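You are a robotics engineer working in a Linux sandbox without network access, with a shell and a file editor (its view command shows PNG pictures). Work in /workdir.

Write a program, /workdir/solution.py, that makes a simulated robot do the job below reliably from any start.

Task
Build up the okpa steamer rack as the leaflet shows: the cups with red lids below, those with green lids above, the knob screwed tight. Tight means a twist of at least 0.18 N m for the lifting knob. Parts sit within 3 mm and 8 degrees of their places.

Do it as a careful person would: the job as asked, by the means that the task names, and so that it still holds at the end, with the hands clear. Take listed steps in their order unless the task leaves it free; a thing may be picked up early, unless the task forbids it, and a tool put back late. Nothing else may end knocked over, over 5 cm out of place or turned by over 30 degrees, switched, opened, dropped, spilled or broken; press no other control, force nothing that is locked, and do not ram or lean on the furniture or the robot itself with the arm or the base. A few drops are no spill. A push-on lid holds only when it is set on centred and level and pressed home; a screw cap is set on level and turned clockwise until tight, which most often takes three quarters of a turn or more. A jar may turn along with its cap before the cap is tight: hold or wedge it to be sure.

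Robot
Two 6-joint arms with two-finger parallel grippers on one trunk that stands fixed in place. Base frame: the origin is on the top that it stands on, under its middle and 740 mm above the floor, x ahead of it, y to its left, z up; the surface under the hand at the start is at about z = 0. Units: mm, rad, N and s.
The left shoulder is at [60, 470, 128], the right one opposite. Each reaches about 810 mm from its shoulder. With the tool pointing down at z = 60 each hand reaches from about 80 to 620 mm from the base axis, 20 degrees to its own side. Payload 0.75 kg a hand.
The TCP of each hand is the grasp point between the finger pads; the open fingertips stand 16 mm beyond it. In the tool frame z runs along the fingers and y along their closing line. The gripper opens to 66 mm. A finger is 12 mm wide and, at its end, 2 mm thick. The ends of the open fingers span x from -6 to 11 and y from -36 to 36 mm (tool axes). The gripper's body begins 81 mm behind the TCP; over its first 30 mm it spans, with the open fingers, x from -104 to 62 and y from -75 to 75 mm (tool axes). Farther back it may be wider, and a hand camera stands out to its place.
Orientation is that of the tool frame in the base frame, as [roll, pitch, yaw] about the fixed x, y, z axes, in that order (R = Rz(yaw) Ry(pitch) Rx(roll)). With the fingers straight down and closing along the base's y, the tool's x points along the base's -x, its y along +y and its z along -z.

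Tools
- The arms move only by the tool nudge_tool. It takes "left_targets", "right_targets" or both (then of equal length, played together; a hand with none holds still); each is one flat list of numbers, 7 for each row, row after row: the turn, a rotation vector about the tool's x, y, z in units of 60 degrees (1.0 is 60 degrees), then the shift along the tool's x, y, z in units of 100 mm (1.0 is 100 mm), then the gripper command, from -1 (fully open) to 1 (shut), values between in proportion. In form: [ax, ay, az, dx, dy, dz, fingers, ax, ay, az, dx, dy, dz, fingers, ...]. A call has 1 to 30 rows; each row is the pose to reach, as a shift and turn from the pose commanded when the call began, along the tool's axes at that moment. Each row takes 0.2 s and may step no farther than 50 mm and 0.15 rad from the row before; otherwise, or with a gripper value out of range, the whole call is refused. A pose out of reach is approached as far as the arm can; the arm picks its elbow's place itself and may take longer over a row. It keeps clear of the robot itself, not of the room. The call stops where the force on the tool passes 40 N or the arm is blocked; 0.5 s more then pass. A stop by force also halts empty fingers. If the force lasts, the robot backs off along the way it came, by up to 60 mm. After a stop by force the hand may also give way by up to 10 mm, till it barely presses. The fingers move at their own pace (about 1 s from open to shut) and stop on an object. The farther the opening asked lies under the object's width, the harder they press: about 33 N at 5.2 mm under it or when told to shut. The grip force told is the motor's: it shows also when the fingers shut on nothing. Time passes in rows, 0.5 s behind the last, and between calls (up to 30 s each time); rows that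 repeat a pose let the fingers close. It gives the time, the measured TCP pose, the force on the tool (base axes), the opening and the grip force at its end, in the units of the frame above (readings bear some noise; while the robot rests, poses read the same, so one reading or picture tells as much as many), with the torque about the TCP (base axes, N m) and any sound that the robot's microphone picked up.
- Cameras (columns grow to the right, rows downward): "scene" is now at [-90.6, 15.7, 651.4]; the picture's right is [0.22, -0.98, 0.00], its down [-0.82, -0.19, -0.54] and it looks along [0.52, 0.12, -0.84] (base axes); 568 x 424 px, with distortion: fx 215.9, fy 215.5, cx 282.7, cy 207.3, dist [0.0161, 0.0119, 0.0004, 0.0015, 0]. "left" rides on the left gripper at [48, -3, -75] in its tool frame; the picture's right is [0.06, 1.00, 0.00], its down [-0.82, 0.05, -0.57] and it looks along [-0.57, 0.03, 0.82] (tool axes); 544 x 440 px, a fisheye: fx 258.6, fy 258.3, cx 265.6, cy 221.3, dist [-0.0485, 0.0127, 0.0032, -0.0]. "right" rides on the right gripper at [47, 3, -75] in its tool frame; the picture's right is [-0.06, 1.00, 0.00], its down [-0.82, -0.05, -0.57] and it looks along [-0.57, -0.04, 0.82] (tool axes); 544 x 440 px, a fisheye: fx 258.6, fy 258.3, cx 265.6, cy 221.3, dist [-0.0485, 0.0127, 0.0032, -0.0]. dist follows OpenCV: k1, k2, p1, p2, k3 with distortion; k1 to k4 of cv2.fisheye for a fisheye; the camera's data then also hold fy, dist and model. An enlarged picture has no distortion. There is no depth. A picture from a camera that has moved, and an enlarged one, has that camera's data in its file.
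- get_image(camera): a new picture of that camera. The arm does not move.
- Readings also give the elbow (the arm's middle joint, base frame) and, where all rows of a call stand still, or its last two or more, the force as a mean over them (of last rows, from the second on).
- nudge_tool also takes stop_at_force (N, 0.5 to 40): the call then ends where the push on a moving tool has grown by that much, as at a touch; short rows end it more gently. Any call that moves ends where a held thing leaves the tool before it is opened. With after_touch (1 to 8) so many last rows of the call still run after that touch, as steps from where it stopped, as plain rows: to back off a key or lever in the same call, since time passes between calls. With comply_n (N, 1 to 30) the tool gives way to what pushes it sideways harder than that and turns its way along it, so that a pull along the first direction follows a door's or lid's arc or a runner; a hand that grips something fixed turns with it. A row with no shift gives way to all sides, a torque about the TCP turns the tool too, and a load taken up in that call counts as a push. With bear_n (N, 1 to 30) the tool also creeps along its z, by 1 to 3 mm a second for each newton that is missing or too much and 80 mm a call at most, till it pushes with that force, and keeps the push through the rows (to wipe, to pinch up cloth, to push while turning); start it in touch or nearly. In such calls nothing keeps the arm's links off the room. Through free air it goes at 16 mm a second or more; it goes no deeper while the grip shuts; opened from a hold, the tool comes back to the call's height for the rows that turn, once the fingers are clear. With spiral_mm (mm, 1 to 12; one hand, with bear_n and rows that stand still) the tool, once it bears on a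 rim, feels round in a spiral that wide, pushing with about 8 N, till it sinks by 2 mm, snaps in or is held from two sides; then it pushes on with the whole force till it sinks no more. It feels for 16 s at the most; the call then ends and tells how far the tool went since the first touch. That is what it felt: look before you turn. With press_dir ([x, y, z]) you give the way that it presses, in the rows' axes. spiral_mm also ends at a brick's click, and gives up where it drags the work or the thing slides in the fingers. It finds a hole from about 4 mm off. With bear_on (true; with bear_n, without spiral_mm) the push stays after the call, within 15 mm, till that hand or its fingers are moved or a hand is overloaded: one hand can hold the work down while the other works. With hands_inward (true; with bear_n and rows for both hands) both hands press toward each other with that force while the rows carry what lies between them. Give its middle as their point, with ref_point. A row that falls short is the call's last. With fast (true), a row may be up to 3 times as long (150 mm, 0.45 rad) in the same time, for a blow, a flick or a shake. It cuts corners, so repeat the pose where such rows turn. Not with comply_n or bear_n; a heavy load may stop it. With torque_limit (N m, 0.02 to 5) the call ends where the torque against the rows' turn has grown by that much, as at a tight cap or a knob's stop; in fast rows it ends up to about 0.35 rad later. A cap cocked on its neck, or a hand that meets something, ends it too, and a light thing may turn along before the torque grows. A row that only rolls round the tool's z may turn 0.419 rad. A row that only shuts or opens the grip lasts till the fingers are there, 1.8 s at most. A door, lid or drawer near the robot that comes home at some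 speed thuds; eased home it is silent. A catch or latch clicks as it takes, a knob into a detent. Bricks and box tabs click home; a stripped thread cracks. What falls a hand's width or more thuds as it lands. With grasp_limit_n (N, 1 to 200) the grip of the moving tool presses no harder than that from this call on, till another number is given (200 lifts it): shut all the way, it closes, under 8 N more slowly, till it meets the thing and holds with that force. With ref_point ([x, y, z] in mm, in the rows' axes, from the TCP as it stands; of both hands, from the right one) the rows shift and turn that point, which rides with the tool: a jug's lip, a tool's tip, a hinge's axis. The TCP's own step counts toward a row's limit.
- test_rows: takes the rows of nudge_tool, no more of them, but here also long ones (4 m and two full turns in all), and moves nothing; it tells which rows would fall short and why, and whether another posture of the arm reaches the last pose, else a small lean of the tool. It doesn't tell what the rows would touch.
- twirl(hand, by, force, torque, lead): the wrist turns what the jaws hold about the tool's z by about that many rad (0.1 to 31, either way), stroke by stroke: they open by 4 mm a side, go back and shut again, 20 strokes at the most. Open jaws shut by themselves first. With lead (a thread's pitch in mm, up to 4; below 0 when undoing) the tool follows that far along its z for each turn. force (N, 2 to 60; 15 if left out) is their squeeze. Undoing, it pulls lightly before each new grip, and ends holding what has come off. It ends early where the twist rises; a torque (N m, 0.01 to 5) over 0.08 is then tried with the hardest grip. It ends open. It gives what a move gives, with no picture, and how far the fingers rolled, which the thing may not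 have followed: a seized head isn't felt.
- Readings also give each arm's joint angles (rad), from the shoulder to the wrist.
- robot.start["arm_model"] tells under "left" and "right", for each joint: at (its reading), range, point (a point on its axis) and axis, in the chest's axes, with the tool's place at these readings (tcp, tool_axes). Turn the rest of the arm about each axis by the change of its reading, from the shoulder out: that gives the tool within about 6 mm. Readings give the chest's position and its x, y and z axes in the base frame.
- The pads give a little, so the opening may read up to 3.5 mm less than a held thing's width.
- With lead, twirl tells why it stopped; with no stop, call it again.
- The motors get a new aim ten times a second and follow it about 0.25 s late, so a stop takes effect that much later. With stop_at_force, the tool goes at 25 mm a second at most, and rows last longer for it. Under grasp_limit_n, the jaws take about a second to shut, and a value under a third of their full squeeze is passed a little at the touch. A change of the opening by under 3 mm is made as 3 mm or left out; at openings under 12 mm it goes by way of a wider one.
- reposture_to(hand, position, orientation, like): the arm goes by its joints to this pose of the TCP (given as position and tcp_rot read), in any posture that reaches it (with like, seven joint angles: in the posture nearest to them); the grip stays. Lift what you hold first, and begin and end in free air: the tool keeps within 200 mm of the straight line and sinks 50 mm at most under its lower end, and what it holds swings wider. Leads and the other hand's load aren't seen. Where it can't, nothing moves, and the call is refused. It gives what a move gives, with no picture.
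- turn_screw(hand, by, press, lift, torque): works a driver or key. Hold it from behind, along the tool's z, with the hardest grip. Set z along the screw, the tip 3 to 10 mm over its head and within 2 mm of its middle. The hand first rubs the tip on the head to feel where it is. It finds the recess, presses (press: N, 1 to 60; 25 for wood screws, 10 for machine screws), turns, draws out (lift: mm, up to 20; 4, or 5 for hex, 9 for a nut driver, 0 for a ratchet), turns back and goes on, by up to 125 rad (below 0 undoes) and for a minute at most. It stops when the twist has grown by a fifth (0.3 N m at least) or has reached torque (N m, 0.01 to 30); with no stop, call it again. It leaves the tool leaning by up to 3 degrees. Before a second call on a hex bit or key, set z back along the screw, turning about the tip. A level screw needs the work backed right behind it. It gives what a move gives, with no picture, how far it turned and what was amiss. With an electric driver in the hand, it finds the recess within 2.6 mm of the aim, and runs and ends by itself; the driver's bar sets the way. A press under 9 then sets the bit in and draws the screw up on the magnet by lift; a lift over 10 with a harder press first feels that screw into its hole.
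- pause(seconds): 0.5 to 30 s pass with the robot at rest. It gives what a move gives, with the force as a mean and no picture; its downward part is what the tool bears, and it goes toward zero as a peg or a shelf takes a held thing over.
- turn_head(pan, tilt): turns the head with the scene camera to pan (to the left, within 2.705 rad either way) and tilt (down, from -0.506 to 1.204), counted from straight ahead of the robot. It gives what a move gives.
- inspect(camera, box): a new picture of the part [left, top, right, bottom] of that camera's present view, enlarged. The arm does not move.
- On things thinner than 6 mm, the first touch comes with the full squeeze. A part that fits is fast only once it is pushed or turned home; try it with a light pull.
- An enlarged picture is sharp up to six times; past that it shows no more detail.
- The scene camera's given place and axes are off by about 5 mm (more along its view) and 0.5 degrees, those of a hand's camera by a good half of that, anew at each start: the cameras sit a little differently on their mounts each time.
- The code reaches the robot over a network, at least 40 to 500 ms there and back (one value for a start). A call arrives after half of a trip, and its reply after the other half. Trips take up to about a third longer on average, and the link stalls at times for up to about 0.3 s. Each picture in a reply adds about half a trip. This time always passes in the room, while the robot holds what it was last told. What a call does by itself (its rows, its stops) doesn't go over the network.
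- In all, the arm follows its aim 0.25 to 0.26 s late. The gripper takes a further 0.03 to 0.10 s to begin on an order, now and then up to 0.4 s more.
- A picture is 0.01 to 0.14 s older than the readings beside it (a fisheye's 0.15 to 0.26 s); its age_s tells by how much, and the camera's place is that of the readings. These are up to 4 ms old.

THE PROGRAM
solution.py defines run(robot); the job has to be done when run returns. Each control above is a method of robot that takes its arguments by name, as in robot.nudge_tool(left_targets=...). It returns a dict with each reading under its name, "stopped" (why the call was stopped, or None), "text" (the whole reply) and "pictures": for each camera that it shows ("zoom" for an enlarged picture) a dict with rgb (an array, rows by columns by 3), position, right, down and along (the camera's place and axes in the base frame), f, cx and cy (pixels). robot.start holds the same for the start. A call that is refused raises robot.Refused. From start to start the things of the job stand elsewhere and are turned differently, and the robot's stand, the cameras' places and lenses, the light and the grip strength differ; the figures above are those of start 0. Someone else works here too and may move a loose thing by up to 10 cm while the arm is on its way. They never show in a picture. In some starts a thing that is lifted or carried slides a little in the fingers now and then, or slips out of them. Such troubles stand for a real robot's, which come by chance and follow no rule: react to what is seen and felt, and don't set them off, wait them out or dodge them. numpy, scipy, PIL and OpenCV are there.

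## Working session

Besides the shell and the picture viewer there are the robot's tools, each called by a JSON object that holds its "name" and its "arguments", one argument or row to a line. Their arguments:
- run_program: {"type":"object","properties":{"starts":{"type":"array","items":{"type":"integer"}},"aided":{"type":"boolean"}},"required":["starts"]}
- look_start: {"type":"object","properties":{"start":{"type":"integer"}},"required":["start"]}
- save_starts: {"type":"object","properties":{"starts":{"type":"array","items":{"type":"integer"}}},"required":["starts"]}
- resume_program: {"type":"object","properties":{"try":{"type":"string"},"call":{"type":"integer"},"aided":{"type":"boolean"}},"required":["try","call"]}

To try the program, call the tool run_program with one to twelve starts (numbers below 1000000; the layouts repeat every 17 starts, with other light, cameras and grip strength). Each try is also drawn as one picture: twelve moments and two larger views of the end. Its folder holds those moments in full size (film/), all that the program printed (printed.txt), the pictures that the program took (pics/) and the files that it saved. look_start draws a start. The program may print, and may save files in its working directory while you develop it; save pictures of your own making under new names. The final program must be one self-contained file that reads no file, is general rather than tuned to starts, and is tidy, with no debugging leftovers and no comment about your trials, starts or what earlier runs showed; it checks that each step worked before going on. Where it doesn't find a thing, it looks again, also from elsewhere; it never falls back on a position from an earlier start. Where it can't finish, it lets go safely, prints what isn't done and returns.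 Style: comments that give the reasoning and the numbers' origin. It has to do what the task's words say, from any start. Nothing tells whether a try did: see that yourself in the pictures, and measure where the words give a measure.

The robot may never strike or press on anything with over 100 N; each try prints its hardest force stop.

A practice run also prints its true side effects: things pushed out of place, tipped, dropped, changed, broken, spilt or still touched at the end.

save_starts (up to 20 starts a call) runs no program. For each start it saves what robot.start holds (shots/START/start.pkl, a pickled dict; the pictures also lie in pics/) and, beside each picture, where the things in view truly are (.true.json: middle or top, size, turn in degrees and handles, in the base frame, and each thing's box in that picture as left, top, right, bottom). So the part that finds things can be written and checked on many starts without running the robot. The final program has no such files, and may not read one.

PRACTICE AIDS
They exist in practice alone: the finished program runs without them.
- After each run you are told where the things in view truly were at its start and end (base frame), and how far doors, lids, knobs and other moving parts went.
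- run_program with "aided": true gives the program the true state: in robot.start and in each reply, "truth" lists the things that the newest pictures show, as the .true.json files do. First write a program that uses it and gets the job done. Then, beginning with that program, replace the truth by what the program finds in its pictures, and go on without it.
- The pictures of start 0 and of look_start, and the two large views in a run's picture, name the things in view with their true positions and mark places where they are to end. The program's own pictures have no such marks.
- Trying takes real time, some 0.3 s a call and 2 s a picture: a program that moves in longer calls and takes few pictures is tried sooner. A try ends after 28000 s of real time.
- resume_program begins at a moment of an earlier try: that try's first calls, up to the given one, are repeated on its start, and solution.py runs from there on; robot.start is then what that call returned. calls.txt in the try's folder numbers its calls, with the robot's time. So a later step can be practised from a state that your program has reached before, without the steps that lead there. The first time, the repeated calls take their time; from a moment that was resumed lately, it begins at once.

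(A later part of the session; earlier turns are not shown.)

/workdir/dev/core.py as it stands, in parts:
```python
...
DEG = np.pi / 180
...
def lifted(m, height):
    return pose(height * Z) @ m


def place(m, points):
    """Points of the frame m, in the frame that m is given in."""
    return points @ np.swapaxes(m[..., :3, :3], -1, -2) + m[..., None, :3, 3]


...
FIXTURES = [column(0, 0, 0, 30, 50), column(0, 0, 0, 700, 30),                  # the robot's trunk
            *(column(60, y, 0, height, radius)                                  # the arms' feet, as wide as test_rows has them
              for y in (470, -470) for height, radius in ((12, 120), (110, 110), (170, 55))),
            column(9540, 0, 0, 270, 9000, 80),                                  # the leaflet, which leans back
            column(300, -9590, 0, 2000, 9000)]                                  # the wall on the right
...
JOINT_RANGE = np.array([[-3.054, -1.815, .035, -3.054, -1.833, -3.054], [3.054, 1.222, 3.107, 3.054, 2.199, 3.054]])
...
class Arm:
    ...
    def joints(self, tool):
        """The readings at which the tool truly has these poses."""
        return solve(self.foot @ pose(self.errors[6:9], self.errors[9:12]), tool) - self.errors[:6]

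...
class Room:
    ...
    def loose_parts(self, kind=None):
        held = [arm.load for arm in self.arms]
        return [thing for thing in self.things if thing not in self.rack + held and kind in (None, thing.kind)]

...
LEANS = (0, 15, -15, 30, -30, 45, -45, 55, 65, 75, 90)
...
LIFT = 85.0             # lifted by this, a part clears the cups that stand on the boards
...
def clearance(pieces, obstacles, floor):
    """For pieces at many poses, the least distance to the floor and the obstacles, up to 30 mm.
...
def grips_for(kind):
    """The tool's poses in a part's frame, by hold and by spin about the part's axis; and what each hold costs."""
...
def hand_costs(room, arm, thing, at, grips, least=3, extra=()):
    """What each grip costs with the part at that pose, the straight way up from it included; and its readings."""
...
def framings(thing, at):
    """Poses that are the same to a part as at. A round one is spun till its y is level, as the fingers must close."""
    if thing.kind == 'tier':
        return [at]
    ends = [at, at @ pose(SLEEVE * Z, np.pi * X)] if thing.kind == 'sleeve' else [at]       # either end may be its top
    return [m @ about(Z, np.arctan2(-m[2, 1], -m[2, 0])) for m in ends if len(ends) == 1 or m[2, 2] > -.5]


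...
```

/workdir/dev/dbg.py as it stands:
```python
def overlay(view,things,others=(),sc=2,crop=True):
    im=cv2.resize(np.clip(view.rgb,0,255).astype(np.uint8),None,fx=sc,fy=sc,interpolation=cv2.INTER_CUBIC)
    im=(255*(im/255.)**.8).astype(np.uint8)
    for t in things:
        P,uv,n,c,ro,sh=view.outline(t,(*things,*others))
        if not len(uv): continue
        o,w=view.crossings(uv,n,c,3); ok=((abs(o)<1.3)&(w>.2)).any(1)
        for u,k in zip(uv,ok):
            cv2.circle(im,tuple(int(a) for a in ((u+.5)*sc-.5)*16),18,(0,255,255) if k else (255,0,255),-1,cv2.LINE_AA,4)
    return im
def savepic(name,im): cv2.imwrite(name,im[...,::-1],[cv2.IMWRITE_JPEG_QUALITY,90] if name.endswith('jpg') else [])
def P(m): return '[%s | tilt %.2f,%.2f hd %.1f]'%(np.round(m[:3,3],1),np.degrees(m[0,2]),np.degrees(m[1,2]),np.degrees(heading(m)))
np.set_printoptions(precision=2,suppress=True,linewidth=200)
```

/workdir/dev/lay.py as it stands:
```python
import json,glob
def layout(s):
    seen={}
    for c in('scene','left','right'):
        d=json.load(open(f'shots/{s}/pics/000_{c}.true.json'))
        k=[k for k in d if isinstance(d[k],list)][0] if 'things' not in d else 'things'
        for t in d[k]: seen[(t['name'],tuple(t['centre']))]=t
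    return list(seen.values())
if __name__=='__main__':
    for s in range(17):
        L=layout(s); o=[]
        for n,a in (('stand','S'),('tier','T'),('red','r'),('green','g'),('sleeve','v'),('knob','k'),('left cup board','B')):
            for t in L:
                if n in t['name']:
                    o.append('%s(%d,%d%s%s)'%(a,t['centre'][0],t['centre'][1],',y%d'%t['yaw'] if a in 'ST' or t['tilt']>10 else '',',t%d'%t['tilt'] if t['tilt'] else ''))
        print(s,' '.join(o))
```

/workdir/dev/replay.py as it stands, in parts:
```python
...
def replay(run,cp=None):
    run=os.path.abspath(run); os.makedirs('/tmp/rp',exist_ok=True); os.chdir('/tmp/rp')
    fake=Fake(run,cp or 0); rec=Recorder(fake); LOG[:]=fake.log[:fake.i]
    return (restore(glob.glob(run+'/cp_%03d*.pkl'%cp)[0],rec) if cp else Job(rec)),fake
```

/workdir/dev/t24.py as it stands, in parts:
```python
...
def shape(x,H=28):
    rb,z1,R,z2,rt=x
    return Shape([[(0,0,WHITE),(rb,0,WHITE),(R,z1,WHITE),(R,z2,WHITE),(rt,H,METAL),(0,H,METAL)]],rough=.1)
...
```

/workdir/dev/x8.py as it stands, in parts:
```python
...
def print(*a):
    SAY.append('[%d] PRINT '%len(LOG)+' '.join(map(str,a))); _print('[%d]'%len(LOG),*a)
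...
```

{"name": "run_program", "arguments": {
  "starts": [41,50,48,42,43,44,63,47],
  "aided": true
}}

```text
start 41: the program ran to its end; ended at 995 s after 531 calls; force stops 0; side effects: none; picture: runs/018_start41/film.png
truly, at the start (base frame, mm): steamer stand middle [346.0, -25.0, 80.0], turned 157.0 degrees; steamer tier middle [454.0, 297.0, 24.0], turned 2.0 degrees; red okpa cup middle [23.0, 119.0, 26.0], turned 49.0 degrees; red okpa cup middle [260.0, -372.0, 35.0], turned 11.0 degrees; red okpa cup middle [235.0, 216.0, 35.0], turned -68.0 degrees; red okpa cup middle [323.0, -168.0, 25.0], turned 172.0 degrees; steamer tier middle [496.0, -401.0, 24.0], turned -101.0 degrees; green okpa cup middle [267.0, -460.0, 35.0], turned 58.0 degrees; green okpa cup middle [79.0, 289.0, 26.0], turned 94.0 degrees; green okpa cup middle [136.0, -237.0, 26.0], turned 48.0 degrees; green okpa cup middle [324.0, 147.0, 35.0], turned -150.0 degrees; spacer sleeve middle [498.0, 72.0, 20.0], turned -76.0 degrees; lifting knob middle [409.0, -225.0, 23.0], turned -126.0 degrees; yellow t-shirt middle [300.0, 544.0, 35.0], its own corners (two of the hem, then the upper outer ends) [[295.0, 463.0, 2.0], [277.0, 539.0, 1.0], [398.0, 561.0, 1.0], [227.0, 483.0, 3.0]], the middle of its top edge [352.0, 636.0, 2.0], 17% lying open; right cup board middle [360.0, -350.0, 5.0], turned -90.0 degrees; left cup board middle [360.0, 250.0, 5.0], turned -90.0 degrees
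truly, at the end (base frame, mm): steamer stand middle [346.0, -26.0, 80.0], turned 157.0 degrees; steamer tier middle [346.0, -26.0, 130.0], turned -23.0 degrees; red okpa cup middle [322.0, 28.0, 44.0], turned 100.0 degrees; red okpa cup middle [368.0, -81.0, 44.0], turned 32.0 degrees; red okpa cup middle [291.0, -50.0, 44.0], turned -101.0 degrees; red okpa cup middle [399.0, -3.0, 44.0], turned -50.0 degrees; steamer tier middle [346.0, -26.0, 60.0], turned -22.0 degrees; green okpa cup middle [367.0, -81.0, 114.0], turned 19.0 degrees; green okpa cup middle [402.0, -4.0, 114.0], turned -172.0 degrees; green okpa cup middle [291.0, -48.0, 114.0], turned 104.0 degrees; green okpa cup middle [325.0, 28.0, 114.0], turned -162.0 degrees; lifting knob middle [346.0, -26.0, 159.0], turned -25.0 degrees; yellow t-shirt middle [300.0, 544.0, 35.0], its own corners (two of the hem, then the upper outer ends) [[295.0, 463.0, 2.0], [277.0, 539.0, 1.0], [398.0, 561.0, 1.0], [227.0, 483.0, 3.0]], the middle of its top edge [352.0, 636.0, 2.0], 17% lying open; right cup board middle [360.0, -350.0, 5.0], turned -90.0 degrees; left cup board middle [360.0, 250.0, 5.0], turned -90.0 degrees
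[428] Looking again: the knob is no longer where it was.
[531] The rack is built and its knob is tight.
[531] real 2251 cpu 168

start 50: the program ran to its end; ended at 803 s after 556 calls; force stops 0; side effects: none; picture: runs/018_start50/film.png
truly, at the start (base frame, mm): steamer stand middle [325.0, 7.0, 80.0], turned -91.0 degrees; steamer tier middle [424.0, 384.0, 24.0], turned -89.0 degrees; red okpa cup middle [53.0, 252.0, 26.0], turned -119.0 degrees; red okpa cup middle [241.0, -267.0, 35.0], turned 131.0 degrees; red okpa cup middle [139.0, 303.0, 26.0], turned -3.0 degrees; red okpa cup middle [478.0, 33.0, 26.0], turned 95.0 degrees; steamer tier middle [445.0, -346.0, 24.0], turned 161.0 degrees; green okpa cup middle [206.0, -361.0, 35.0], turned -124.0 degrees; green okpa cup middle [236.0, 214.0, 35.0], turned 153.0 degrees; green okpa cup middle [114.0, -113.0, 26.0], turned -82.0 degrees; green okpa cup middle [398.0, 183.0, 30.0], turned -105.0 degrees; spacer sleeve middle [370.0, 258.0, 29.0], turned 133.0 degrees; lifting knob middle [494.0, -44.0, 14.0], turned -124.0 degrees; yellow t-shirt middle [300.0, 644.0, 35.0], its own corners (two of the hem, then the upper outer ends) [[295.0, 563.0, 2.0], [277.0, 639.0, 1.0], [398.0, 661.0, 1.0], [227.0, 583.0, 3.0]], the middle of its top edge [352.0, 736.0, 2.0], 17% lying open; right cup board middle [363.0, -251.0, 5.0], turned -89.0 degrees; left cup board middle [366.0, 344.0, 5.0], turned -89.0 degrees
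truly, at the end (base frame, mm): steamer stand middle [328.0, 5.0, 80.0], turned -91.0 degrees; steamer tier middle [328.0, 6.0, 130.0], turned 177.0 degrees; red okpa cup middle [285.0, 45.0, 44.0], turned -39.0 degrees; red okpa cup middle [288.0, -38.0, 44.0], turned 148.0 degrees; red okpa cup middle [372.0, -35.0, 44.0], turned 7.0 degrees; steamer tier middle [328.0, 5.0, 60.0], turned -178.0 degrees; green okpa cup middle [368.0, -38.0, 114.0], turned -175.0 degrees; green okpa cup middle [290.0, 49.0, 114.0], turned 142.0 degrees; green okpa cup middle [285.0, -33.0, 114.0], turned -108.0 degrees; green okpa cup middle [373.0, 44.0, 114.0], turned -106.0 degrees; lifting knob middle [328.0, 5.0, 159.0], turned -162.0 degrees; left cup board middle [366.0, 344.0, 5.0], turned -89.0 degrees; yellow t-shirt middle [300.0, 644.0, 35.0], its own corners (two of the hem, then the upper outer ends) [[295.0, 563.0, 2.0], [277.0, 639.0, 1.0], [398.0, 661.0, 1.0], [227.0, 583.0, 3.0]], the middle of its top edge [352.0, 736.0, 2.0], 17% lying open; right cup board middle [363.0, -251.0, 5.0], turned -89.0 degrees
[400] Looking again: the right arm stopped short: stopped in row 6 (right hand): the held thing left the tool; the commanded pose is now the measured one.
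[556] The rack is built and its knob is tight.
[556] real 1850 cpu 167

start 48: the program ran to its end; ended at 781 s after 522 calls; force stops 0; side effects: none; picture: runs/018_start48/film.png
truly, at the start (base frame, mm): steamer stand middle [278.0, -51.0, 80.0], turned 86.0 degrees; steamer tier middle [479.0, 303.0, 24.0], turned -93.0 degrees; red okpa cup middle [51.0, 294.0, 26.0], turned -108.0 degrees; red okpa cup middle [273.0, -316.0, 35.0], turned -118.0 degrees; red okpa cup middle [130.0, 148.0, 26.0], turned 23.0 degrees; red okpa cup middle [469.0, -228.0, 35.0], turned -173.0 degrees; steamer tier middle [494.0, -395.0, 24.0], turned 88.0 degrees; green okpa cup middle [233.0, -442.0, 35.0], turned 88.0 degrees; green okpa cup middle [274.0, 382.0, 35.0], turned -11.0 degrees; green okpa cup middle [126.0, -212.0, 26.0], turned -110.0 degrees; green okpa cup middle [366.0, 112.0, 35.0], turned 40.0 degrees; spacer sleeve middle [460.0, 75.0, 13.0], turned -2.0 degrees; lifting knob middle [466.0, -56.0, 14.0], turned 9.0 degrees; yellow t-shirt middle [300.0, 544.0, 35.0], its own corners (two of the hem, then the upper outer ends) [[295.0, 463.0, 2.0], [277.0, 539.0, 1.0], [398.0, 561.0, 1.0], [227.0, 483.0, 3.0]], the middle of its top edge [352.0, 636.0, 2.0], 17% lying open; right cup board middle [358.0, -343.0, 5.0], turned -92.0 degrees; left cup board middle [360.0, 250.0, 5.0], turned -90.0 degrees
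truly, at the end (base frame, mm): steamer stand middle [278.0, -49.0, 80.0], turned 86.0 degrees; steamer tier middle [278.0, -49.0, 60.0], turned 175.0 degrees; red okpa cup middle [323.0, -12.0, 44.0], turned 13.0 degrees; red okpa cup middle [234.0, -86.0, 44.0], turned -100.0 degrees; red okpa cup middle [240.0, -4.0, 44.0], turned 45.0 degrees; red okpa cup middle [316.0, -94.0, 44.0], turned -148.0 degrees; steamer tier middle [278.0, -49.0, 130.0], turned 177.0 degrees; green okpa cup middle [318.0, -92.0, 114.0], turned 149.0 degrees; green okpa cup middle [321.0, -9.0, 114.0], turned -18.0 degrees; green okpa cup middle [235.0, -88.0, 114.0], turned -118.0 degrees; green okpa cup middle [239.0, -4.0, 114.0], turned 28.0 degrees; lifting knob middle [278.0, -49.0, 159.0], turned 2.0 degrees; yellow t-shirt middle [300.0, 544.0, 35.0], its own corners (two of the hem, then the upper outer ends) [[295.0, 463.0, 2.0], [277.0, 539.0, 1.0], [398.0, 561.0, 1.0], [227.0, 483.0, 3.0]], the middle of its top edge [352.0, 636.0, 2.0], 17% lying open; right cup board middle [358.0, -343.0, 5.0], turned -92.0 degrees; left cup board middle [360.0, 250.0, 5.0], turned -90.0 degrees
[126] Looking again: the red cup is no longer where it was.
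[522] The rack is built and its knob is tight.
[522] real 1873 cpu 171

start 42: the program ran to its end; ended at 878 s after 547 calls; force stops 0; side effects: none; picture: runs/018_start42/film.png
truly, at the start (base frame, mm): steamer stand middle [333.0, 128.0, 80.0], turned 104.0 degrees; steamer tier middle [499.0, 429.0, 24.0], turned 7.0 degrees; red okpa cup middle [241.0, 535.0, 35.0], turned -50.0 degrees; red okpa cup middle [238.0, -215.0, 35.0], turned 130.0 degrees; red okpa cup middle [91.0, 258.0, 26.0], turned 162.0 degrees; red okpa cup middle [479.0, -117.0, 35.0], turned 55.0 degrees; steamer tier middle [412.0, -316.0, 24.0], turned -4.0 degrees; green okpa cup middle [238.0, -303.0, 35.0], turned 90.0 degrees; green okpa cup middle [225.0, 431.0, 35.0], turned 162.0 degrees; green okpa cup middle [163.0, -71.0, 25.0], turned 95.0 degrees; green okpa cup middle [495.0, 54.0, 26.0], turned -85.0 degrees; spacer sleeve middle [484.0, 188.0, 20.0], turned -42.0 degrees; lifting knob middle [477.0, -20.0, 14.0], turned 160.0 degrees; right cup board middle [360.0, -200.0, 5.0], turned -90.0 degrees; steamer leaflet middle [640.0, 100.0, 133.0], turned -90.0 degrees; left cup board middle [336.0, 405.0, 5.0], turned -91.0 degrees
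truly, at the end (base frame, mm): steamer stand middle [334.0, 127.0, 80.0], turned 104.0 degrees; steamer tier middle [334.0, 127.0, 60.0], turned -78.0 degrees; red okpa cup middle [383.0, 96.0, 44.0], turned 58.0 degrees; red okpa cup middle [284.0, 159.0, 44.0], turned 154.0 degrees; red okpa cup middle [303.0, 77.0, 44.0], turned 86.0 degrees; steamer tier middle [334.0, 127.0, 130.0], turned 103.0 degrees; green okpa cup middle [385.0, 97.0, 114.0], turned 53.0 degrees; green okpa cup middle [284.0, 158.0, 114.0], turned 132.0 degrees; green okpa cup middle [364.0, 178.0, 114.0], turned 176.0 degrees; green okpa cup middle [304.0, 77.0, 114.0], turned -122.0 degrees; lifting knob middle [334.0, 127.0, 159.0], turned 154.0 degrees; left cup board middle [336.0, 405.0, 5.0], turned -91.0 degrees; yellow t-shirt middle [300.0, 694.0, 35.0], its own corners (two of the hem, then the upper outer ends) [[295.0, 613.0, 2.0], [277.0, 689.0, 1.0], [398.0, 711.0, 1.0], [227.0, 633.0, 3.0]], the middle of its top edge [352.0, 786.0, 2.0], 17% lying open; right cup board middle [360.0, -200.0, 5.0], turned -90.0 degrees
[275] Looking again: the green cup is no longer where it was.
[547] The rack is built and its knob is tight.
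[547] real 1975 cpu 170

start 43: the program ran to its end; ended at 899 s after 558 calls; force stops 0; side effects: none; picture: runs/018_start43/film.png
truly, at the start (base frame, mm): steamer stand middle [269.0, 68.0, 80.0], turned 27.0 degrees; steamer tier middle [504.0, 415.0, 24.0], turned 2.0 degrees; red okpa cup middle [273.0, 478.0, 35.0], turned 149.0 degrees; red okpa cup middle [230.0, -259.0, 35.0], turned 129.0 degrees; red okpa cup middle [170.0, 246.0, 26.0], turned 46.0 degrees; red okpa cup middle [348.0, -65.0, 25.0], turned 179.0 degrees; steamer tier middle [419.0, -391.0, 24.0], turned 95.0 degrees; green okpa cup middle [229.0, -347.0, 35.0], turned 89.0 degrees; green okpa cup middle [81.0, 299.0, 26.0], turned -96.0 degrees; green okpa cup middle [233.0, -135.0, 35.0], turned 164.0 degrees; green okpa cup middle [329.0, 248.0, 35.0], turned -149.0 degrees; spacer sleeve middle [466.0, -19.0, 20.0], turned 60.0 degrees; lifting knob middle [498.0, -116.0, 23.0], turned 149.0 degrees; right cup board middle [353.0, -245.0, 5.0], turned -91.0 degrees; steamer leaflet middle [641.0, 76.0, 133.0], turned -91.0 degrees; left cup board middle [363.0, 352.0, 5.0], turned -89.0 degrees
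truly, at the end (base frame, mm): steamer stand middle [270.0, 68.0, 80.0], turned 26.0 degrees; steamer tier middle [270.0, 68.0, 130.0], turned -65.0 degrees; red okpa cup middle [326.0, 48.0, 44.0], turned 105.0 degrees; red okpa cup middle [250.0, 12.0, 44.0], turned 180.0 degrees; red okpa cup middle [213.0, 87.0, 44.0], turned 118.0 degrees; steamer tier middle [270.0, 68.0, 60.0], turned -154.0 degrees; green okpa cup middle [326.0, 47.0, 114.0], turned 70.0 degrees; green okpa cup middle [215.0, 88.0, 114.0], turned -133.0 degrees; green okpa cup middle [251.0, 13.0, 114.0], turned -166.0 degrees; green okpa cup middle [290.0, 123.0, 114.0], turned -164.0 degrees; lifting knob middle [270.0, 68.0, 159.0], turned 148.0 degrees; left cup board middle [363.0, 352.0, 5.0], turned -89.0 degrees; yellow t-shirt middle [300.0, 644.0, 35.0], its own corners (two of the hem, then the upper outer ends) [[295.0, 563.0, 2.0], [277.0, 639.0, 1.0], [398.0, 660.0, 1.0], [227.0, 583.0, 3.0]], the middle of its top edge [353.0, 736.0, 2.0], 17% lying open; right cup board middle [353.0, -245.0, 5.0], turned -91.0 degrees
[522] Looking again: the knob, the rack or the grip gave way before the twist was reached.
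[558] The rack is built and its knob is tight.
[558] real 1969 cpu 162

start 44: the program ran to its end; ended at 737 s after 509 calls; force stops 0; side effects: none; picture: runs/018_start44/film.png
truly, at the start (base frame, mm): steamer stand middle [274.0, -39.0, 80.0], turned 4.0 degrees; steamer tier middle [444.0, 298.0, 24.0], turned -180.0 degrees; red okpa cup middle [276.0, 244.0, 35.0], turned -113.0 degrees; red okpa cup middle [240.0, -367.0, 35.0], turned -142.0 degrees; red okpa cup middle [33.0, 331.0, 26.0], turned 79.0 degrees; red okpa cup middle [356.0, -228.0, 35.0], turned 2.0 degrees; steamer tier middle [445.0, -404.0, 24.0], turned -12.0 degrees; green okpa cup middle [252.0, -459.0, 35.0], turned -115.0 degrees; green okpa cup middle [75.0, 167.0, 26.0], turned 152.0 degrees; green okpa cup middle [211.0, -223.0, 35.0], turned -95.0 degrees; green okpa cup middle [365.0, 134.0, 35.0], turned -30.0 degrees; spacer sleeve middle [489.0, 77.0, 20.0], turned 175.0 degrees; lifting knob middle [489.0, 4.0, 14.0], turned -97.0 degrees; yellow t-shirt middle [300.0, 544.0, 35.0], its own corners (two of the hem, then the upper outer ends) [[295.0, 463.0, 2.0], [277.0, 539.0, 1.0], [398.0, 560.0, 1.0], [227.0, 483.0, 3.0]], the middle of its top edge [353.0, 636.0, 2.0], 17% lying open; right cup board middle [347.0, -340.0, 5.0], turned -90.0 degrees; left cup board middle [365.0, 256.0, 5.0], turned -89.0 degrees
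truly, at the end (base frame, mm): steamer stand middle [274.0, -40.0, 80.0], turned 3.0 degrees; steamer tier middle [274.0, -40.0, 60.0], turned 93.0 degrees; red okpa cup middle [230.0, 0.0, 44.0], turned -154.0 degrees; red okpa cup middle [317.0, -80.0, 44.0], turned -119.0 degrees; red okpa cup middle [234.0, -83.0, 44.0], turned 24.0 degrees; steamer tier middle [274.0, -40.0, 130.0], turned 91.0 degrees; green okpa cup middle [316.0, -82.0, 114.0], turned -122.0 degrees; green okpa cup middle [314.0, 2.0, 114.0], turned -169.0 degrees; green okpa cup middle [234.0, -82.0, 114.0], turned -100.0 degrees; green okpa cup middle [232.0, 1.0, 114.0], turned -60.0 degrees; lifting knob middle [274.0, -40.0, 159.0], turned -158.0 degrees; yellow t-shirt middle [300.0, 544.0, 35.0], its own corners (two of the hem, then the upper outer ends) [[295.0, 463.0, 2.0], [277.0, 539.0, 1.0], [398.0, 560.0, 1.0], [227.0, 483.0, 3.0]], the middle of its top edge [353.0, 636.0, 2.0], 17% lying open; right cup board middle [347.0, -340.0, 5.0], turned -90.0 degrees; left cup board middle [365.0, 256.0, 5.0], turned -89.0 degrees
[509] The rack is built and its knob is tight.
[509] real 1671 cpu 151

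start 63: the program ran to its end; ended at 1414 s after 781 calls; force stops 0; side effects: none; picture: runs/018_start63/film.png
truly, at the start (base frame, mm): steamer stand middle [271.0, 97.0, 80.0], turned 176.0 degrees; steamer tier middle [396.0, 396.0, 24.0], turned 93.0 degrees; red okpa cup middle [204.0, 465.0, 35.0], turned 103.0 degrees; red okpa cup middle [20.0, -296.0, 26.0], turned 34.0 degrees; red okpa cup middle [66.0, 237.0, 26.0], turned 124.0 degrees; red okpa cup middle [444.0, -90.0, 25.0], turned -176.0 degrees; steamer tier middle [485.0, -333.0, 24.0], turned 95.0 degrees; green okpa cup middle [261.0, -362.0, 35.0], turned 149.0 degrees; green okpa cup middle [238.0, 379.0, 35.0], turned 130.0 degrees; green okpa cup middle [258.0, -261.0, 35.0], turned -175.0 degrees; green okpa cup middle [482.0, -22.0, 26.0], turned -22.0 degrees; spacer sleeve middle [325.0, 266.0, 29.0], turned 6.0 degrees; lifting knob middle [499.0, 116.0, 14.0], turned 27.0 degrees; right cup board middle [355.0, -281.0, 5.0], turned -91.0 degrees; steamer leaflet middle [647.0, 47.0, 133.0], turned -89.0 degrees; left cup board middle [360.0, 365.0, 5.0], turned -90.0 degrees
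truly, at the end (base frame, mm): steamer stand middle [273.0, 97.0, 80.0], turned 175.0 degrees; steamer tier middle [273.0, 97.0, 60.0], turned 87.0 degrees; red okpa cup middle [312.0, 54.0, 44.0], turned -84.0 degrees; red okpa cup middle [234.0, 141.0, 44.0], turned 157.0 degrees; red okpa cup middle [229.0, 59.0, 44.0], turned 108.0 degrees; steamer tier middle [273.0, 96.0, 130.0], turned 175.0 degrees; green okpa cup middle [311.0, 52.0, 114.0], turned 145.0 degrees; green okpa cup middle [234.0, 142.0, 114.0], turned 95.0 degrees; green okpa cup middle [318.0, 135.0, 114.0], turned -147.0 degrees; green okpa cup middle [229.0, 58.0, 114.0], turned 49.0 degrees; lifting knob middle [273.0, 97.0, 159.0], turned -31.0 degrees; left cup board middle [360.0, 365.0, 5.0], turned -90.0 degrees; yellow t-shirt middle [300.0, 644.0, 35.0], its own corners (two of the hem, then the upper outer ends) [[295.0, 563.0, 2.0], [277.0, 639.0, 1.0], [398.0, 661.0, 1.0], [227.0, 583.0, 3.0]], the middle of its top edge [352.0, 736.0, 2.0], 17% lying open; right cup board middle [355.0, -281.0, 5.0], turned -91.0 degrees
[123] Looking again: the left arm stopped short: stopped in row 5 (left hand): the held thing left the tool; the commanded pose is now the measured one.
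[278] Looking again: the left arm stopped short: stopped in row 6 (left hand): the held thing left the tool; the commanded pose is now the measured one.
[528] Looking again: the knob is no longer where it was.
[651] Looking again: the knob is no longer where it was.
[781] The rack is built and its knob is tight.
[781] real 2879 cpu 340

start 47: the program ran to its end; ended at 407 s after 304 calls; force stops 0; side effects: none; picture: runs/018_start47/film.png
truly, at the start (base frame, mm): steamer stand middle [328.0, 171.0, 80.0], turned 166.0 degrees; steamer tier middle [418.0, 490.0, 24.0], turned -90.0 degrees; red okpa cup middle [152.0, 603.0, 25.0], turned 16.0 degrees; red okpa cup middle [238.0, -165.0, 35.0], turned 130.0 degrees; red okpa cup middle [275.0, 341.0, 35.0], turned -50.0 degrees; red okpa cup middle [334.0, 45.0, 25.0], turned -165.0 degrees; steamer tier middle [443.0, -248.0, 24.0], turned -59.0 degrees; green okpa cup middle [151.0, -266.0, 26.0], turned -146.0 degrees; green okpa cup middle [144.0, 312.0, 26.0], turned -174.0 degrees; green okpa cup middle [154.0, -16.0, 25.0], turned -117.0 degrees; green okpa cup middle [380.0, 328.0, 35.0], turned 93.0 degrees; spacer sleeve middle [490.0, 205.0, 20.0], turned -113.0 degrees; lifting knob middle [464.0, -53.0, 23.0], turned -39.0 degrees; right cup board middle [360.0, -150.0, 5.0], turned -90.0 degrees; steamer leaflet middle [640.0, 245.0, 133.0], turned -89.0 degrees; left cup board middle [360.0, 450.0, 5.0], turned -90.0 degrees
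truly, at the end (base frame, mm): steamer stand middle [331.0, 171.0, 80.0], turned 166.0 degrees; steamer tier middle [330.0, 171.0, 60.0], turned -104.0 degrees; red okpa cup middle [152.0, 603.0, 25.0], turned 16.0 degrees; red okpa cup middle [361.0, 120.0, 44.0], turned 89.0 degrees; red okpa cup middle [280.0, 139.0, 43.0], turned -73.0 degrees; red okpa cup middle [300.0, 221.0, 44.0], turned 102.0 degrees; steamer tier middle [443.0, -248.0, 24.0], turned -59.0 degrees; green okpa cup middle [151.0, -266.0, 26.0], turned -146.0 degrees; green okpa cup middle [144.0, 312.0, 26.0], turned -174.0 degrees; green okpa cup middle [154.0, -16.0, 25.0], turned -117.0 degrees; green okpa cup middle [380.0, 328.0, 35.0], turned 93.0 degrees; spacer sleeve middle [490.0, 205.0, 20.0], turned -113.0 degrees; lifting knob middle [464.0, -53.0, 23.0], turned -39.0 degrees; left cup board middle [360.0, 450.0, 5.0], turned -90.0 degrees; yellow t-shirt middle [300.0, 744.0, 35.0], its own corners (two of the hem, then the upper outer ends) [[295.0, 663.0, 2.0], [277.0, 739.0, 1.0], [398.0, 761.0, 1.0], [227.0, 683.0, 3.0]], the middle of its top edge [352.0, 836.0, 2.0], 17% lying open; right cup board middle [360.0, -150.0, 5.0], turned -90.0 degrees
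[215] Looking again: no grip takes the red cup anywhere.
[227] Looking again: no grip takes the red cup anywhere.
[238] Looking again: no grip takes the red cup anywhere.
[249] Looking again: no grip takes the red cup anywhere.
[260] Looking again: no grip takes the red cup anywhere.
[271] Looking again: no grip takes the red cup anywhere.
[282] Looking again: no grip takes the red cup anywhere.
[293] Looking again: no grip takes the red cup anywhere.
[304] Looking again: no grip takes the red cup anywhere.
[304] Not done: red cup, sleeve, tier, green cup, green cup, green cup, green cup, knob, tightening the knob.
[304] real 930 cpu 167
```

```bash
cd /workdir && grep -v "look \|^.\{0,8\}trim\|dip" runs/018_start47/say.txt | cut -c1-330 | head -40; ls runs/018_start47 | head -80; cat dev/t13.py
```

```text
[83] SEEN missing [] sightings [7, 7] t(423,492,24) t(449,-243,23) s(334,174,78) r(281,345,33) r(245,-160,33) r(159,607,23 t75) r(339,48,26 t75) g(151,316,24) g(157,-261,25 t75) g(160,-11,25 t75) g(387,332,33) k(476,-49,15) s(492,207,23)
[83] TAKE red cup left cost 9.7 at [[342.2  24.1  20.3] | tilt -7.06,54.97 hd 97.3] lean 90 t 76 real 304 cpu 56
[95] width 53.4
[104] TAKE tier left cost 3.7 at [[423.4 492.9   9.3] | tilt -0.00,-0.04 hd 0.1] lean 45 t 155 real 370 cpu 59
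[117] width 23.0
[140] ACCEPT? tier 0.91 [[-0.3 -0.2 -0.2] | tilt -0.02,-0.12 hd -0.4]
[140] TAKE red cup left cost 3.0 at [[281.8 345.2   7.9] | tilt 0.11,-0.15 hd -52.4] lean 45 t 202 real 483 cpu 66
[153] width 54.7
[165] ACCEPT? red cup 0.99 [[ 0.1 -0.7 -0.3] | tilt -0.44,-0.34 hd -60.0]
[165] TAKE red cup left cost 4.3 at [[125.6 107.1  19.7] | tilt 39.80,38.93 hd 44.4] lean 55 t 233 real 540 cpu 70
[177] width 54.9
[189] ACCEPT? red cup 0.92 [[-0.1 -0.5  0. ] | tilt -0.38,-0.34 hd 0.0]
[189] TAKE red cup right cost 4.7 at [[ 245.3 -160.8    8. ] | tilt -0.22,-0.04 hd -168.7] lean 55 t 122 real 603 cpu 74
[203] width 53.9
[215] ACCEPT? red cup 0.93 [[-0.2 -0.5  0.4] | tilt -0.52,-0.34 hd 165.0]
[215] PRINT Looking again: no grip takes the red cup anywhere.
[227] SEEN missing [] sightings [7, 7] t(449,-243,23) s(336,174,79) r(161,609,20 t76) g(151,316,24) g(157,-261,25 t75) g(160,-11,25 t75) g(387,332,33) k(477,-49,14) s(492,207,23)
[227] PRINT Looking again: no grip takes the red cup anywhere.
[238] SEEN missing [] sightings [7, 7] t(449,-243,23) s(336,174,79) r(162,611,18 t76) g(151,316,24) g(157,-261,25 t75) g(160,-11,24 t75) g(387,332,33) k(478,-49,13) s(492,208,22)
[238] PRINT Looking again: no grip takes the red cup anywhere.
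[249] SEEN missing [] sightings [7, 7] t(449,-243,23) s(336,174,79) r(162,613,16 t76) g(151,316,24) g(157,-261,25 t75) g(160,-11,24 t75) g(386,332,33) k(479,-49,12) s(493,208,22)
[249] PRINT Looking again: no grip takes the red cup anywhere.
[260] SEEN missing [] sightings [7, 7] t(449,-243,23) s(336,174,79) r(163,613,15 t76) g(151,316,24) g(157,-261,25 t75) g(160,-11,24 t75) g(387,332,33) k(480,-49,11) s(493,208,22)
[260] PRINT Looking again: no grip takes the red cup anywhere.
[271] SEEN missing [] sightings [7, 7] t(449,-243,23) s(336,174,79) r(163,614,15 t76) g(151,316,24) g(157,-261,25 t75) g(160,-11,24 t75) g(387,332,33) k(480,-49,10) s(493,208,22)
[271] PRINT Looking again: no grip takes the red cup anywhere.
[282] SEEN missing [] sightings [7, 7] t(449,-243,23) s(336,174,79) r(163,614,15 t76) g(151,316,24) g(157,-261,25 t75) g(160,-11,24 t75) g(386,332,33) k(481,-49,10) s(493,208,21)
[282] PRINT Looking again: no grip takes the red cup anywhere.
[293] SEEN missing [] sightings [7, 7] t(449,-243,23) s(336,174,79) r(163,614,14 t76) g(151,316,24) g(157,-261,25 t75) g(160,-11,24 t75) g(386,332,33) k(481,-50,9) s(493,208,21)
[293] PRINT Looking again: no grip takes the red cup anywhere.
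[304] SEEN missing [] sightings [7, 7] t(449,-243,23) s(336,174,79) r(163,615,14 t76) g(151,316,24) g(157,-261,25 t75) g(160,-11,24 t75) g(386,332,33) k(481,-50,9) s(494,208,21)
[304] PRINT Looking again: no grip takes the red cup anywhere.
[304] PRINT Not done: red cup, sleeve, tier, green cup, green cup, green cup, green cup, knob, tightening the knob.
[304] PRINT real 930 cpu 167
calls.txt
cp_000o.pkl
cp_083.pkl
cp_104.pkl
cp_140.pkl
cp_165.pkl
cp_189.pkl
cp_215.pkl
cp_215o.pkl
cp_227.pkl
cp_227o.pkl
cp_238.pkl
cp_238o.pkl
cp_249.pkl
cp_249o.pkl
cp_260.pkl
cp_260o.pkl
cp_271.pkl
cp_271o.pkl
cp_282.pkl
cp_282o.pkl
cp_293.pkl
cp_293o.pkl
cp_304.pkl
film
film.png
log.pkl
look_087.jpg
look_090.jpg
look_095.jpg
look_099.jpg
look_104.jpg
look_109.jpg
look_112.jpg
look_117.jpg
look_121.jpg
look_125.jpg
look_140.jpg
look_145.jpg
look_148.jpg
look_153.jpg
look_157.jpg
look_160.jpg
look_165.jpg
look_169.jpg
look_172.jpg
look_177.jpg
look_181.jpg
look_184.jpg
look_189.jpg
look_195.jpg
look_198.jpg
look_203.jpg
look_207.jpg
look_210.jpg
look_215.jpg
pics
plan_083.jpg
plan_227.jpg
plan_238.jpg
plan_249.jpg
plan_260.jpg
plan_271.jpg
plan_282.jpg
plan_293.jpg
plan_304.jpg
printed.txt
say.txt
solution.py
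start.pkl
# offline planner test on true layouts
from core import *
exec(open('/workdir/dev/dbg.py').read())
from lay import layout
import pickle,time,sys
KEY={'stand':'stand','tier':'tier','red cup':'red okpa','green cup':'green okpa','sleeve':'sleeve','knob':'knob'}
def fake(s):
    class R: start=pickle.load(open(f'shots/{s}/start.pkl','rb'))
    job=Job(R); room=job.room
    for l in layout(s):
        for k,v in KEY.items():
            if v in l['name']:
                sh=SHAPES[k]; m=pose(l['centre'])@about(Z,l['yaw']*DEG)@about(Y,l['tilt']*DEG)@pose(-sh.height/2*Z)
                m=lifted(m,l['foot_top_z'][0]-place(m,sh.skin)[:,2].min())
                t=Thing(sh,m,k); room.things.append(t)
                if k=='stand': room.rack.append(t)
    for a in room.arms: a.q=a.posture(*PARK)
    room.plan=plan_view([View(room.scene,camera_pose(room.scene))])
    return job
def w(room,arm,q,t):
    sp=way_to(room,arm,q)[0]
    if sp>=0: return ''
    a=way_to(room,arm,arm.posture(*PARK))[0]; arm.q=arm.posture(*PARK); return t+'%.0f,%.0f,%.0f'%(sp,a,way_to(room,arm,q)[0])
if __name__=='__main__':
  for s in map(int,sys.argv[1:]):
    job=fake(s); room=job.room; o=[]; t0=time.time()
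    while room.next_kind() and len(o)<20:
        try: mv=plan_next(room,0)
        except Trouble as e:
            thing=room.loose_parts(room.next_kind())[0]; o.append('%s:NONE%s'%(thing.kind[0],thing.middle[:2].round())); thing.pose=room.places()[0]; room.rack.append(thing); continue
        arm,grip,thing=mv.arm,mv.grip,mv.thing; kind=thing.kind; note=''; thing.pose=mv.start
        for a in room.arms:
            if a is not arm:
                note+=w(room,a,a.posture(*PARK),'!park')
                a.q=a.posture(*PARK)
        arm.opening=HOLDS[kind].opening; q=arm.joints(lifted(thing.pose@grip,LIFT))
        note+=w(room,arm,q,'!to')
        arm.q=q; arm.load,arm.grip=thing,grip; goal=plan_put(room,arm,room.places()) if kind==room.next_kind() else None
        inrack=goal is not None
        if not inrack: goal=plan_put(room,arm,mv.goals); note+='>(%d,%d%s)'%(*goal[:2,3],'' if tilt(goal)<.1 else 'L')
        q=arm.joints(lifted(goal,rise_for(room,goal))@grip)
        note+=w(room,arm,q,'!put')
        arm.q=q; arm.load=None; thing.pose=goal
        if inrack: room.rack.append(thing)
        o.append('%s:%s%.0f/%.0f%s'%(kind[0],arm.name[0],np.degrees(np.arctan2(np.cross(grip[:3,2],grip[:3,1])[2]*-1*-1,-grip[2,2])),mv.cost,note))
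    print(s,' '.join(o),'%.0fs'%(time.time()-t0),flush=True)
```

View /workdir/runs/018_start47/film.png

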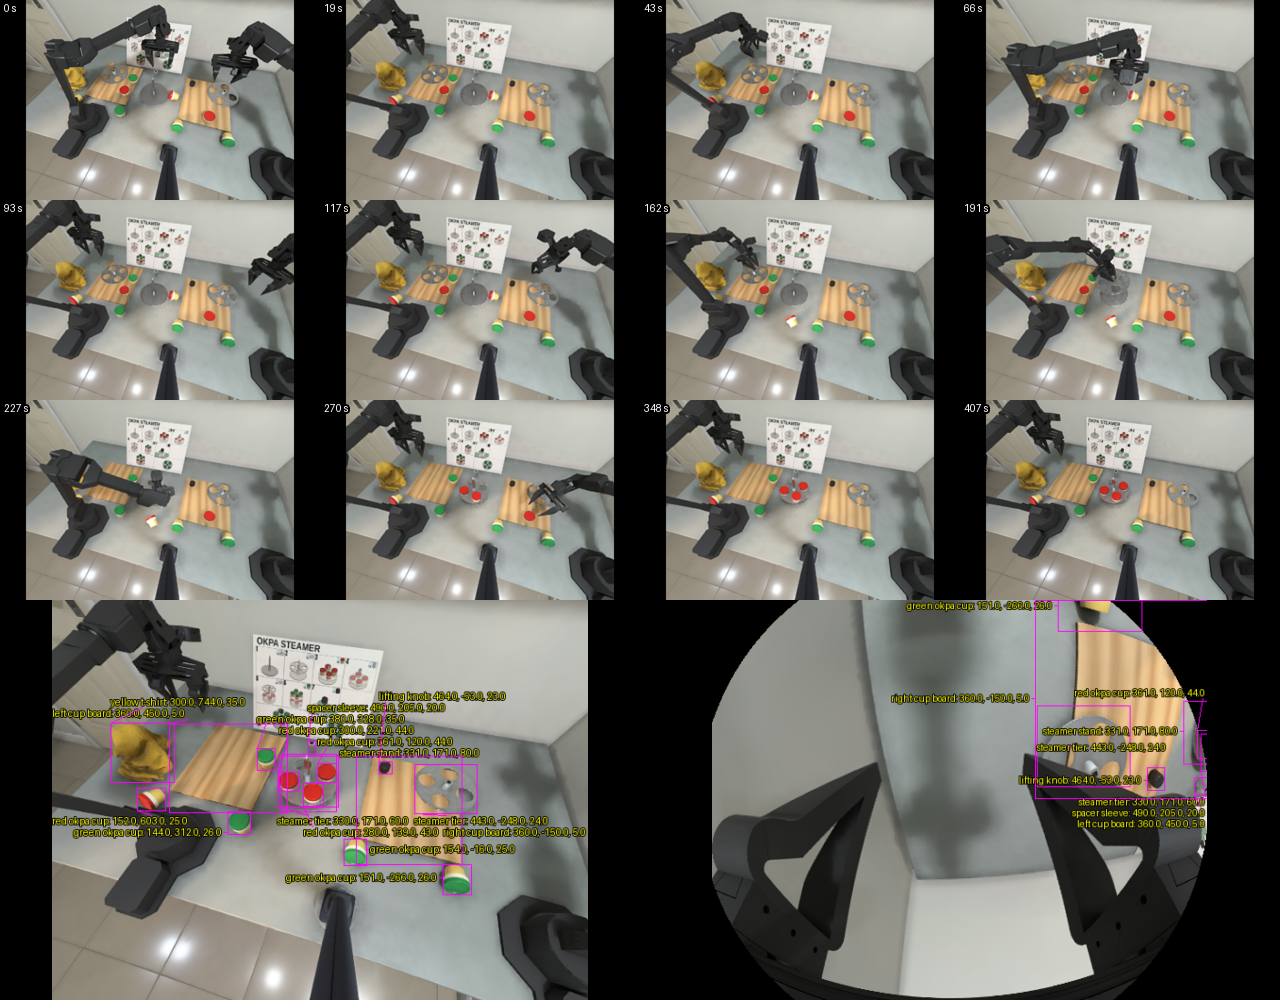

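```bash
cd /workdir && cat dev/dbg.py | head -40; cat dev/replay.py | head -60; cat dev/lay.py; PYTHONPATH=$PYTHONPATH:dev timeout 500 python3 dev/t13.py 13
```

```text
def overlay(view,things,others=(),sc=2,crop=True):
    im=cv2.resize(np.clip(view.rgb,0,255).astype(np.uint8),None,fx=sc,fy=sc,interpolation=cv2.INTER_CUBIC)
    im=(255*(im/255.)**.8).astype(np.uint8)
    for t in things:
        P,uv,n,c,ro,sh=view.outline(t,(*things,*others))
        if not len(uv): continue
        o,w=view.crossings(uv,n,c,3); ok=((abs(o)<1.3)&(w>.2)).any(1)
        for u,k in zip(uv,ok):
            cv2.circle(im,tuple(int(a) for a in ((u+.5)*sc-.5)*16),18,(0,255,255) if k else (255,0,255),-1,cv2.LINE_AA,4)
    return im
def savepic(name,im): cv2.imwrite(name,im[...,::-1],[cv2.IMWRITE_JPEG_QUALITY,90] if name.endswith('jpg') else [])
def P(m): return '[%s | tilt %.2f,%.2f hd %.1f]'%(np.round(m[:3,3],1),np.degrees(m[0,2]),np.degrees(m[1,2]),np.degrees(heading(m)))
np.set_printoptions(precision=2,suppress=True,linewidth=200)
"""offline replay of a run: from replay import *; job,rec=replay('runs/008_start46', cp=None)"""
import sys,glob,json,os,pickle
sys.path.insert(0,'/workdir/dev')
exec(open('/workdir/dev/core.py').read()); exec(open('/workdir/dev/dbg.py').read()); exec(open('/workdir/dev/rec.py').read())
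class End(Exception): pass
class Fake:
    class Refused(Exception): pass
    def __init__(s,run,at=0):
        s.run=run; s.log=pickle.load(open(run+'/log.pkl','rb')); s.i=at
        s.files=sorted(glob.glob(run+'/pics/*.png')); s.byc={}
        k=len(s.files)-sum(len(r['pictures']) for n,kw,r in s.log)
        for i,(n,kw,r) in enumerate(s.log):
            for c in r['pictures']: s.byc[i,c]=s.files[k]; k+=1
        s.start=s.first()
    def rgb(s,f): return cv2.imread(f)[...,::-1].copy()
    def first(s):
        st=pickle.load(open(s.run+'/start.pkl','rb'))
        for c,p in st['pictures'].items():
            f=glob.glob(s.run+'/pics/000_%s.png'%c)
            if f: p['rgb']=s.rgb(f[0])
        return st
    def __getattr__(s,name):
        def call(**kw):
            if s.i>=len(s.log) or s.log[s.i][0]!=name: raise End('log has %s at %d, asked %s'%(s.log[s.i][0] if s.i<len(s.log) else None,s.i,name))
            r=dict(s.log[s.i][2]); r['pictures']={c:dict(p,rgb=s.rgb(s.byc[s.i,c])) for c,p in r['pictures'].items()}; s.i+=1
            return r
        return call
def replay(run,cp=None):
    run=os.path.abspath(run); os.makedirs('/tmp/rp',exist_ok=True); os.chdir('/tmp/rp')
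    fake=Fake(run,cp or 0); rec=Recorder(fake); LOG[:]=fake.log[:fake.i]
    return (restore(glob.glob(run+'/cp_%03d*.pkl'%cp)[0],rec) if cp else Job(rec)),fake
import json,glob
def layout(s):
    seen={}
    for c in('scene','left','right'):
        d=json.load(open(f'shots/{s}/pics/000_{c}.true.json'))
        k=[k for k in d if isinstance(d[k],list)][0] if 'things' not in d else 'things'
        for t in d[k]: seen[(t['name'],tuple(t['centre']))]=t
    return list(seen.values())
if __name__=='__main__':
    for s in range(17):
        L=layout(s); o=[]
        for n,a in (('stand','S'),('tier','T'),('red','r'),('green','g'),('sleeve','v'),('knob','k'),('left cup board','B')):
            for t in L:
                if n in t['name']:
                    o.append('%s(%d,%d%s%s)'%(a,t['centre'][0],t['centre'][1],',y%d'%t['yaw'] if a in 'ST' or t['tilt']>10 else '',',t%d'%t['tilt'] if t['tilt'] else ''))
        print(s,' '.join(o))
13 r:r-30/6>(113,76) t:l45/4 r:l45/3 r:l45/3 r:l45/4!put-4,3,5 r:r55/5 s:l15/3 t:r45/8 g:l0/2 g:l0/3 g:r55/7 g:r90/10>(120,48L) g:l-45/6 k:l45/6 28s
```

```bash
cd /workdir && cat > /tmp/d1.py <<'E'
import sys; sys.path.insert(0,'/workdir/dev')
from replay import *
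job,fake=replay('runs/018_start47',215); room=job.room
th=room.loose_parts('red cup')[0]; print(P(th.pose),th.middle, place(th.pose,th.shape.skin)[:,2].min())
arm=room.arms[0]; print((arm.errors[:6]/DEG).round(1),arm.errors[6:9])
grips,hc=grips_for('red cup')
for st in framings(th,th.pose):
    c,q=hand_costs(room,arm,th,st,grips); 
    for i,j in zip(*np.nonzero(np.isfinite(c))): print(i,j,c[i,j])
    tools=st@grips
    q=arm.joints(np.array([lifted(tools,h) for h in np.linspace(0,LIFT,5)]))
    spare=np.minimum(q-JOINT_RANGE[0],JOINT_RANGE[1]-q).min(0); bend=q[...,4].min(0)
    for i in range(11):
        for j in range(24):
            if abs(tools[i,j,2,1])<.1 and tools[i,j,2,2]<0:
                pieces=arm.pieces(q[:,i,j],66); others=[o for o in (*room.things,*FIXTURES) if o is not th]
                print(LEANS[i],j,q[0,i,j],'spare',spare[i,j].min().round(2),spare[i,j].argmin(),'bend %.2f'%bend[i,j],[clearance([p],others,0).min().round(0) for p in pieces] if np.isfinite(q[:,i,j]).all() else None)
E
python3 /tmp/d1.py; cat /tmp/d1.py >/dev/null; python3 dev/lay.py | sed -n 14p; grep -h "TAKE" runs/0*_start30/say.txt | cut -c1-160
```

```text
[[183.7 600.   17.2] | tilt -53.31,15.75 hd 165.3] [159.7  607.05  23.48] -2.25268162702832
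[ 1.6  0.2  0.2 -5.   0.1 -3.4] [7.16 7.89 1.82]
0 0 [ 2.08  0.44  2.56 -0.64  1.42 -0.02] spare 0.5 4 bend 1.42 [np.float64(-2.0), np.float64(-8.0), np.float64(13.0), np.float64(11.0), np.float64(30.0), np.float64(30.0), np.float64(20.0), np.float64(-26.0), np.float64(30.0), np.float64(-62.0)]
0 12 [ 2.08  0.44  2.56 -0.64  1.42  3.12] spare -0.06 5 bend 1.42 [np.float64(13.0), np.float64(11.0), np.float64(-2.0), np.float64(-8.0), np.float64(30.0), np.float64(30.0), np.float64(20.0), np.float64(-27.0), np.float64(-20.0), np.float64(28.0)]
15 0 [ 2.02  0.19  2.63 -0.63  1.28 -0.16] spare 0.47 2 bend 1.28 [np.float64(-2.0), np.float64(-8.0), np.float64(16.0), np.float64(23.0), np.float64(30.0), np.float64(30.0), np.float64(19.0), np.float64(-29.0), np.float64(30.0), np.float64(-30.0)]
-15 12 [ 2.02  0.19  2.63 -0.63  1.28  2.98] spare 0.08 5 bend 1.28 [np.float64(16.0), np.float64(23.0), np.float64(-2.0), np.float64(-8.0), np.float64(30.0), np.float64(30.0), np.float64(19.0), np.float64(-30.0), np.float64(3.0), np.float64(28.0)]
30 0 [ 1.9  -0.05  2.69 -0.6   1.15 -0.36] spare 0.41 2 bend 1.15 [np.float64(-2.0), np.float64(-9.0), np.float64(13.0), np.float64(30.0), np.float64(30.0), np.float64(30.0), np.float64(16.0), np.float64(-31.0), np.float64(30.0), np.float64(6.0)]
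-30 12 [ 1.9  -0.05  2.69 -0.6   1.15  2.78] spare 0.28 5 bend 1.15 [np.float64(13.0), np.float64(30.0), np.float64(-2.0), np.float64(-9.0), np.float64(30.0), np.float64(30.0), np.float64(16.0), np.float64(-30.0), np.float64(28.0), np.float64(30.0)]
45 0 [ 1.7  -0.27  2.73 -0.49  1.   -0.67] spare 0.38 2 bend 1.00 [np.float64(-2.0), np.float64(-9.0), np.float64(12.0), np.float64(30.0), np.float64(30.0), np.float64(30.0), np.float64(15.0), np.float64(-30.0), np.float64(30.0), np.float64(30.0)]
-45 12 [ 1.7  -0.27  2.73 -0.49  1.    2.48] spare 0.38 2 bend 1.00 [np.float64(12.0), np.float64(30.0), np.float64(-2.0), np.float64(-9.0), np.float64(30.0), np.float64(30.0), np.float64(15.0), np.float64(-30.0), np.float64(30.0), np.float64(30.0)]
55 0 [ 1.52 -0.38  2.74 -0.36  0.91 -0.95] spare 0.37 2 bend 0.91 [np.float64(-2.0), np.float64(-9.0), np.float64(12.0), np.float64(30.0), np.float64(30.0), np.float64(30.0), np.float64(15.0), np.float64(-28.0), np.float64(30.0), np.float64(30.0)]
65 0 [ 1.3  -0.44  2.74 -0.16  0.85 -1.3 ] spare 0.37 2 bend 0.85 [np.float64(-2.0), np.float64(-9.0), np.float64(12.0), np.float64(30.0), np.float64(30.0), np.float64(30.0), np.float64(16.0), np.float64(-20.0), np.float64(30.0), np.float64(28.0)]
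75 0 [ 1.07 -0.44  2.72  0.07  0.84 -1.69] spare 0.38 2 bend 0.84 [np.float64(-2.0), np.float64(-8.0), np.float64(13.0), np.float64(30.0), np.float64(30.0), np.float64(30.0), np.float64(19.0), np.float64(-15.0), np.float64(30.0), np.float64(27.0)]
90 0 [ 0.76 -0.35  2.68  0.36  0.93 -2.18] spare 0.42 2 bend 0.93 [np.float64(-0.0), np.float64(-6.0), np.float64(12.0), np.float64(30.0), np.float64(30.0), np.float64(30.0), np.float64(25.0), np.float64(-16.0), np.float64(30.0), np.float64(29.0)]
13 S(328,171,y166) T(418,490,y-90) T(443,-248,y-59) r(152,603,y16,t75) r(238,-165) r(275,341) r(334,45,y-165,t75) g(151,-267,y-146,t75) g(144,312) g(154,-16,y-117,t75) g(380,328) v(490,205) k(464,-53) B(360,450)grep: runs/0*_start30/say.txt: No such file or directory
```

```bash
cd /workdir && ls dev; grep -l test_rows dev/* runs/*/solution.py 2>/dev/null | head; ls runs
```

```text
an1.py
an2.py
an3.py
an4.py
an5.py
an6.py
an7.py
an8.py
an9.py
build.py
calls.py
col.py
core.py
core_old.py
dbg.py
grips.py
kin0.py
lay.py
moves.py
plot.py
rec.py
replay.py
t1.py
t10.py
t11.py
t12.py
t13.py
t14.py
t15.py
t16.py
t17.py
t18.py
t19.py
t2.py
t20.py
t21.py
t22.py
t23.py
t24.py
t25.py
t26.py
t27.py
t3.py
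t4.py
t5.py
t6.py
t7.py
t8.py
t9.py
vis0.py
x1.py
x10.py
x2.py
x3.py
x4.py
x5.py
x6.py
x7.py
x8.py
x9.py
x_base.py
dev/core.py
dev/core_old.py
dev/x7.py
runs/013_start46/solution.py
runs/014_start34/solution.py
runs/014_start35/solution.py
runs/014_start36/solution.py
runs/014_start37/solution.py
runs/015_start34/solution.py
runs/015_start35/solution.py
002_start2
003_start2
004_start11
004_start6
005_start3
006_start20
007_start21
007_start25
007_start29
007_start30
007_start31
007_start33
008_start46
009_start46
010_start46
011_start46
012_start46
013_start46
014_start34
014_start35
014_start36
014_start37
015_start34
015_start35
015_start36
015_start37
015_start38
015_start39
016_start37
017_start37
018_start41
018_start42
018_start43
018_start44
018_start47
018_start48
018_start50
018_start63
```

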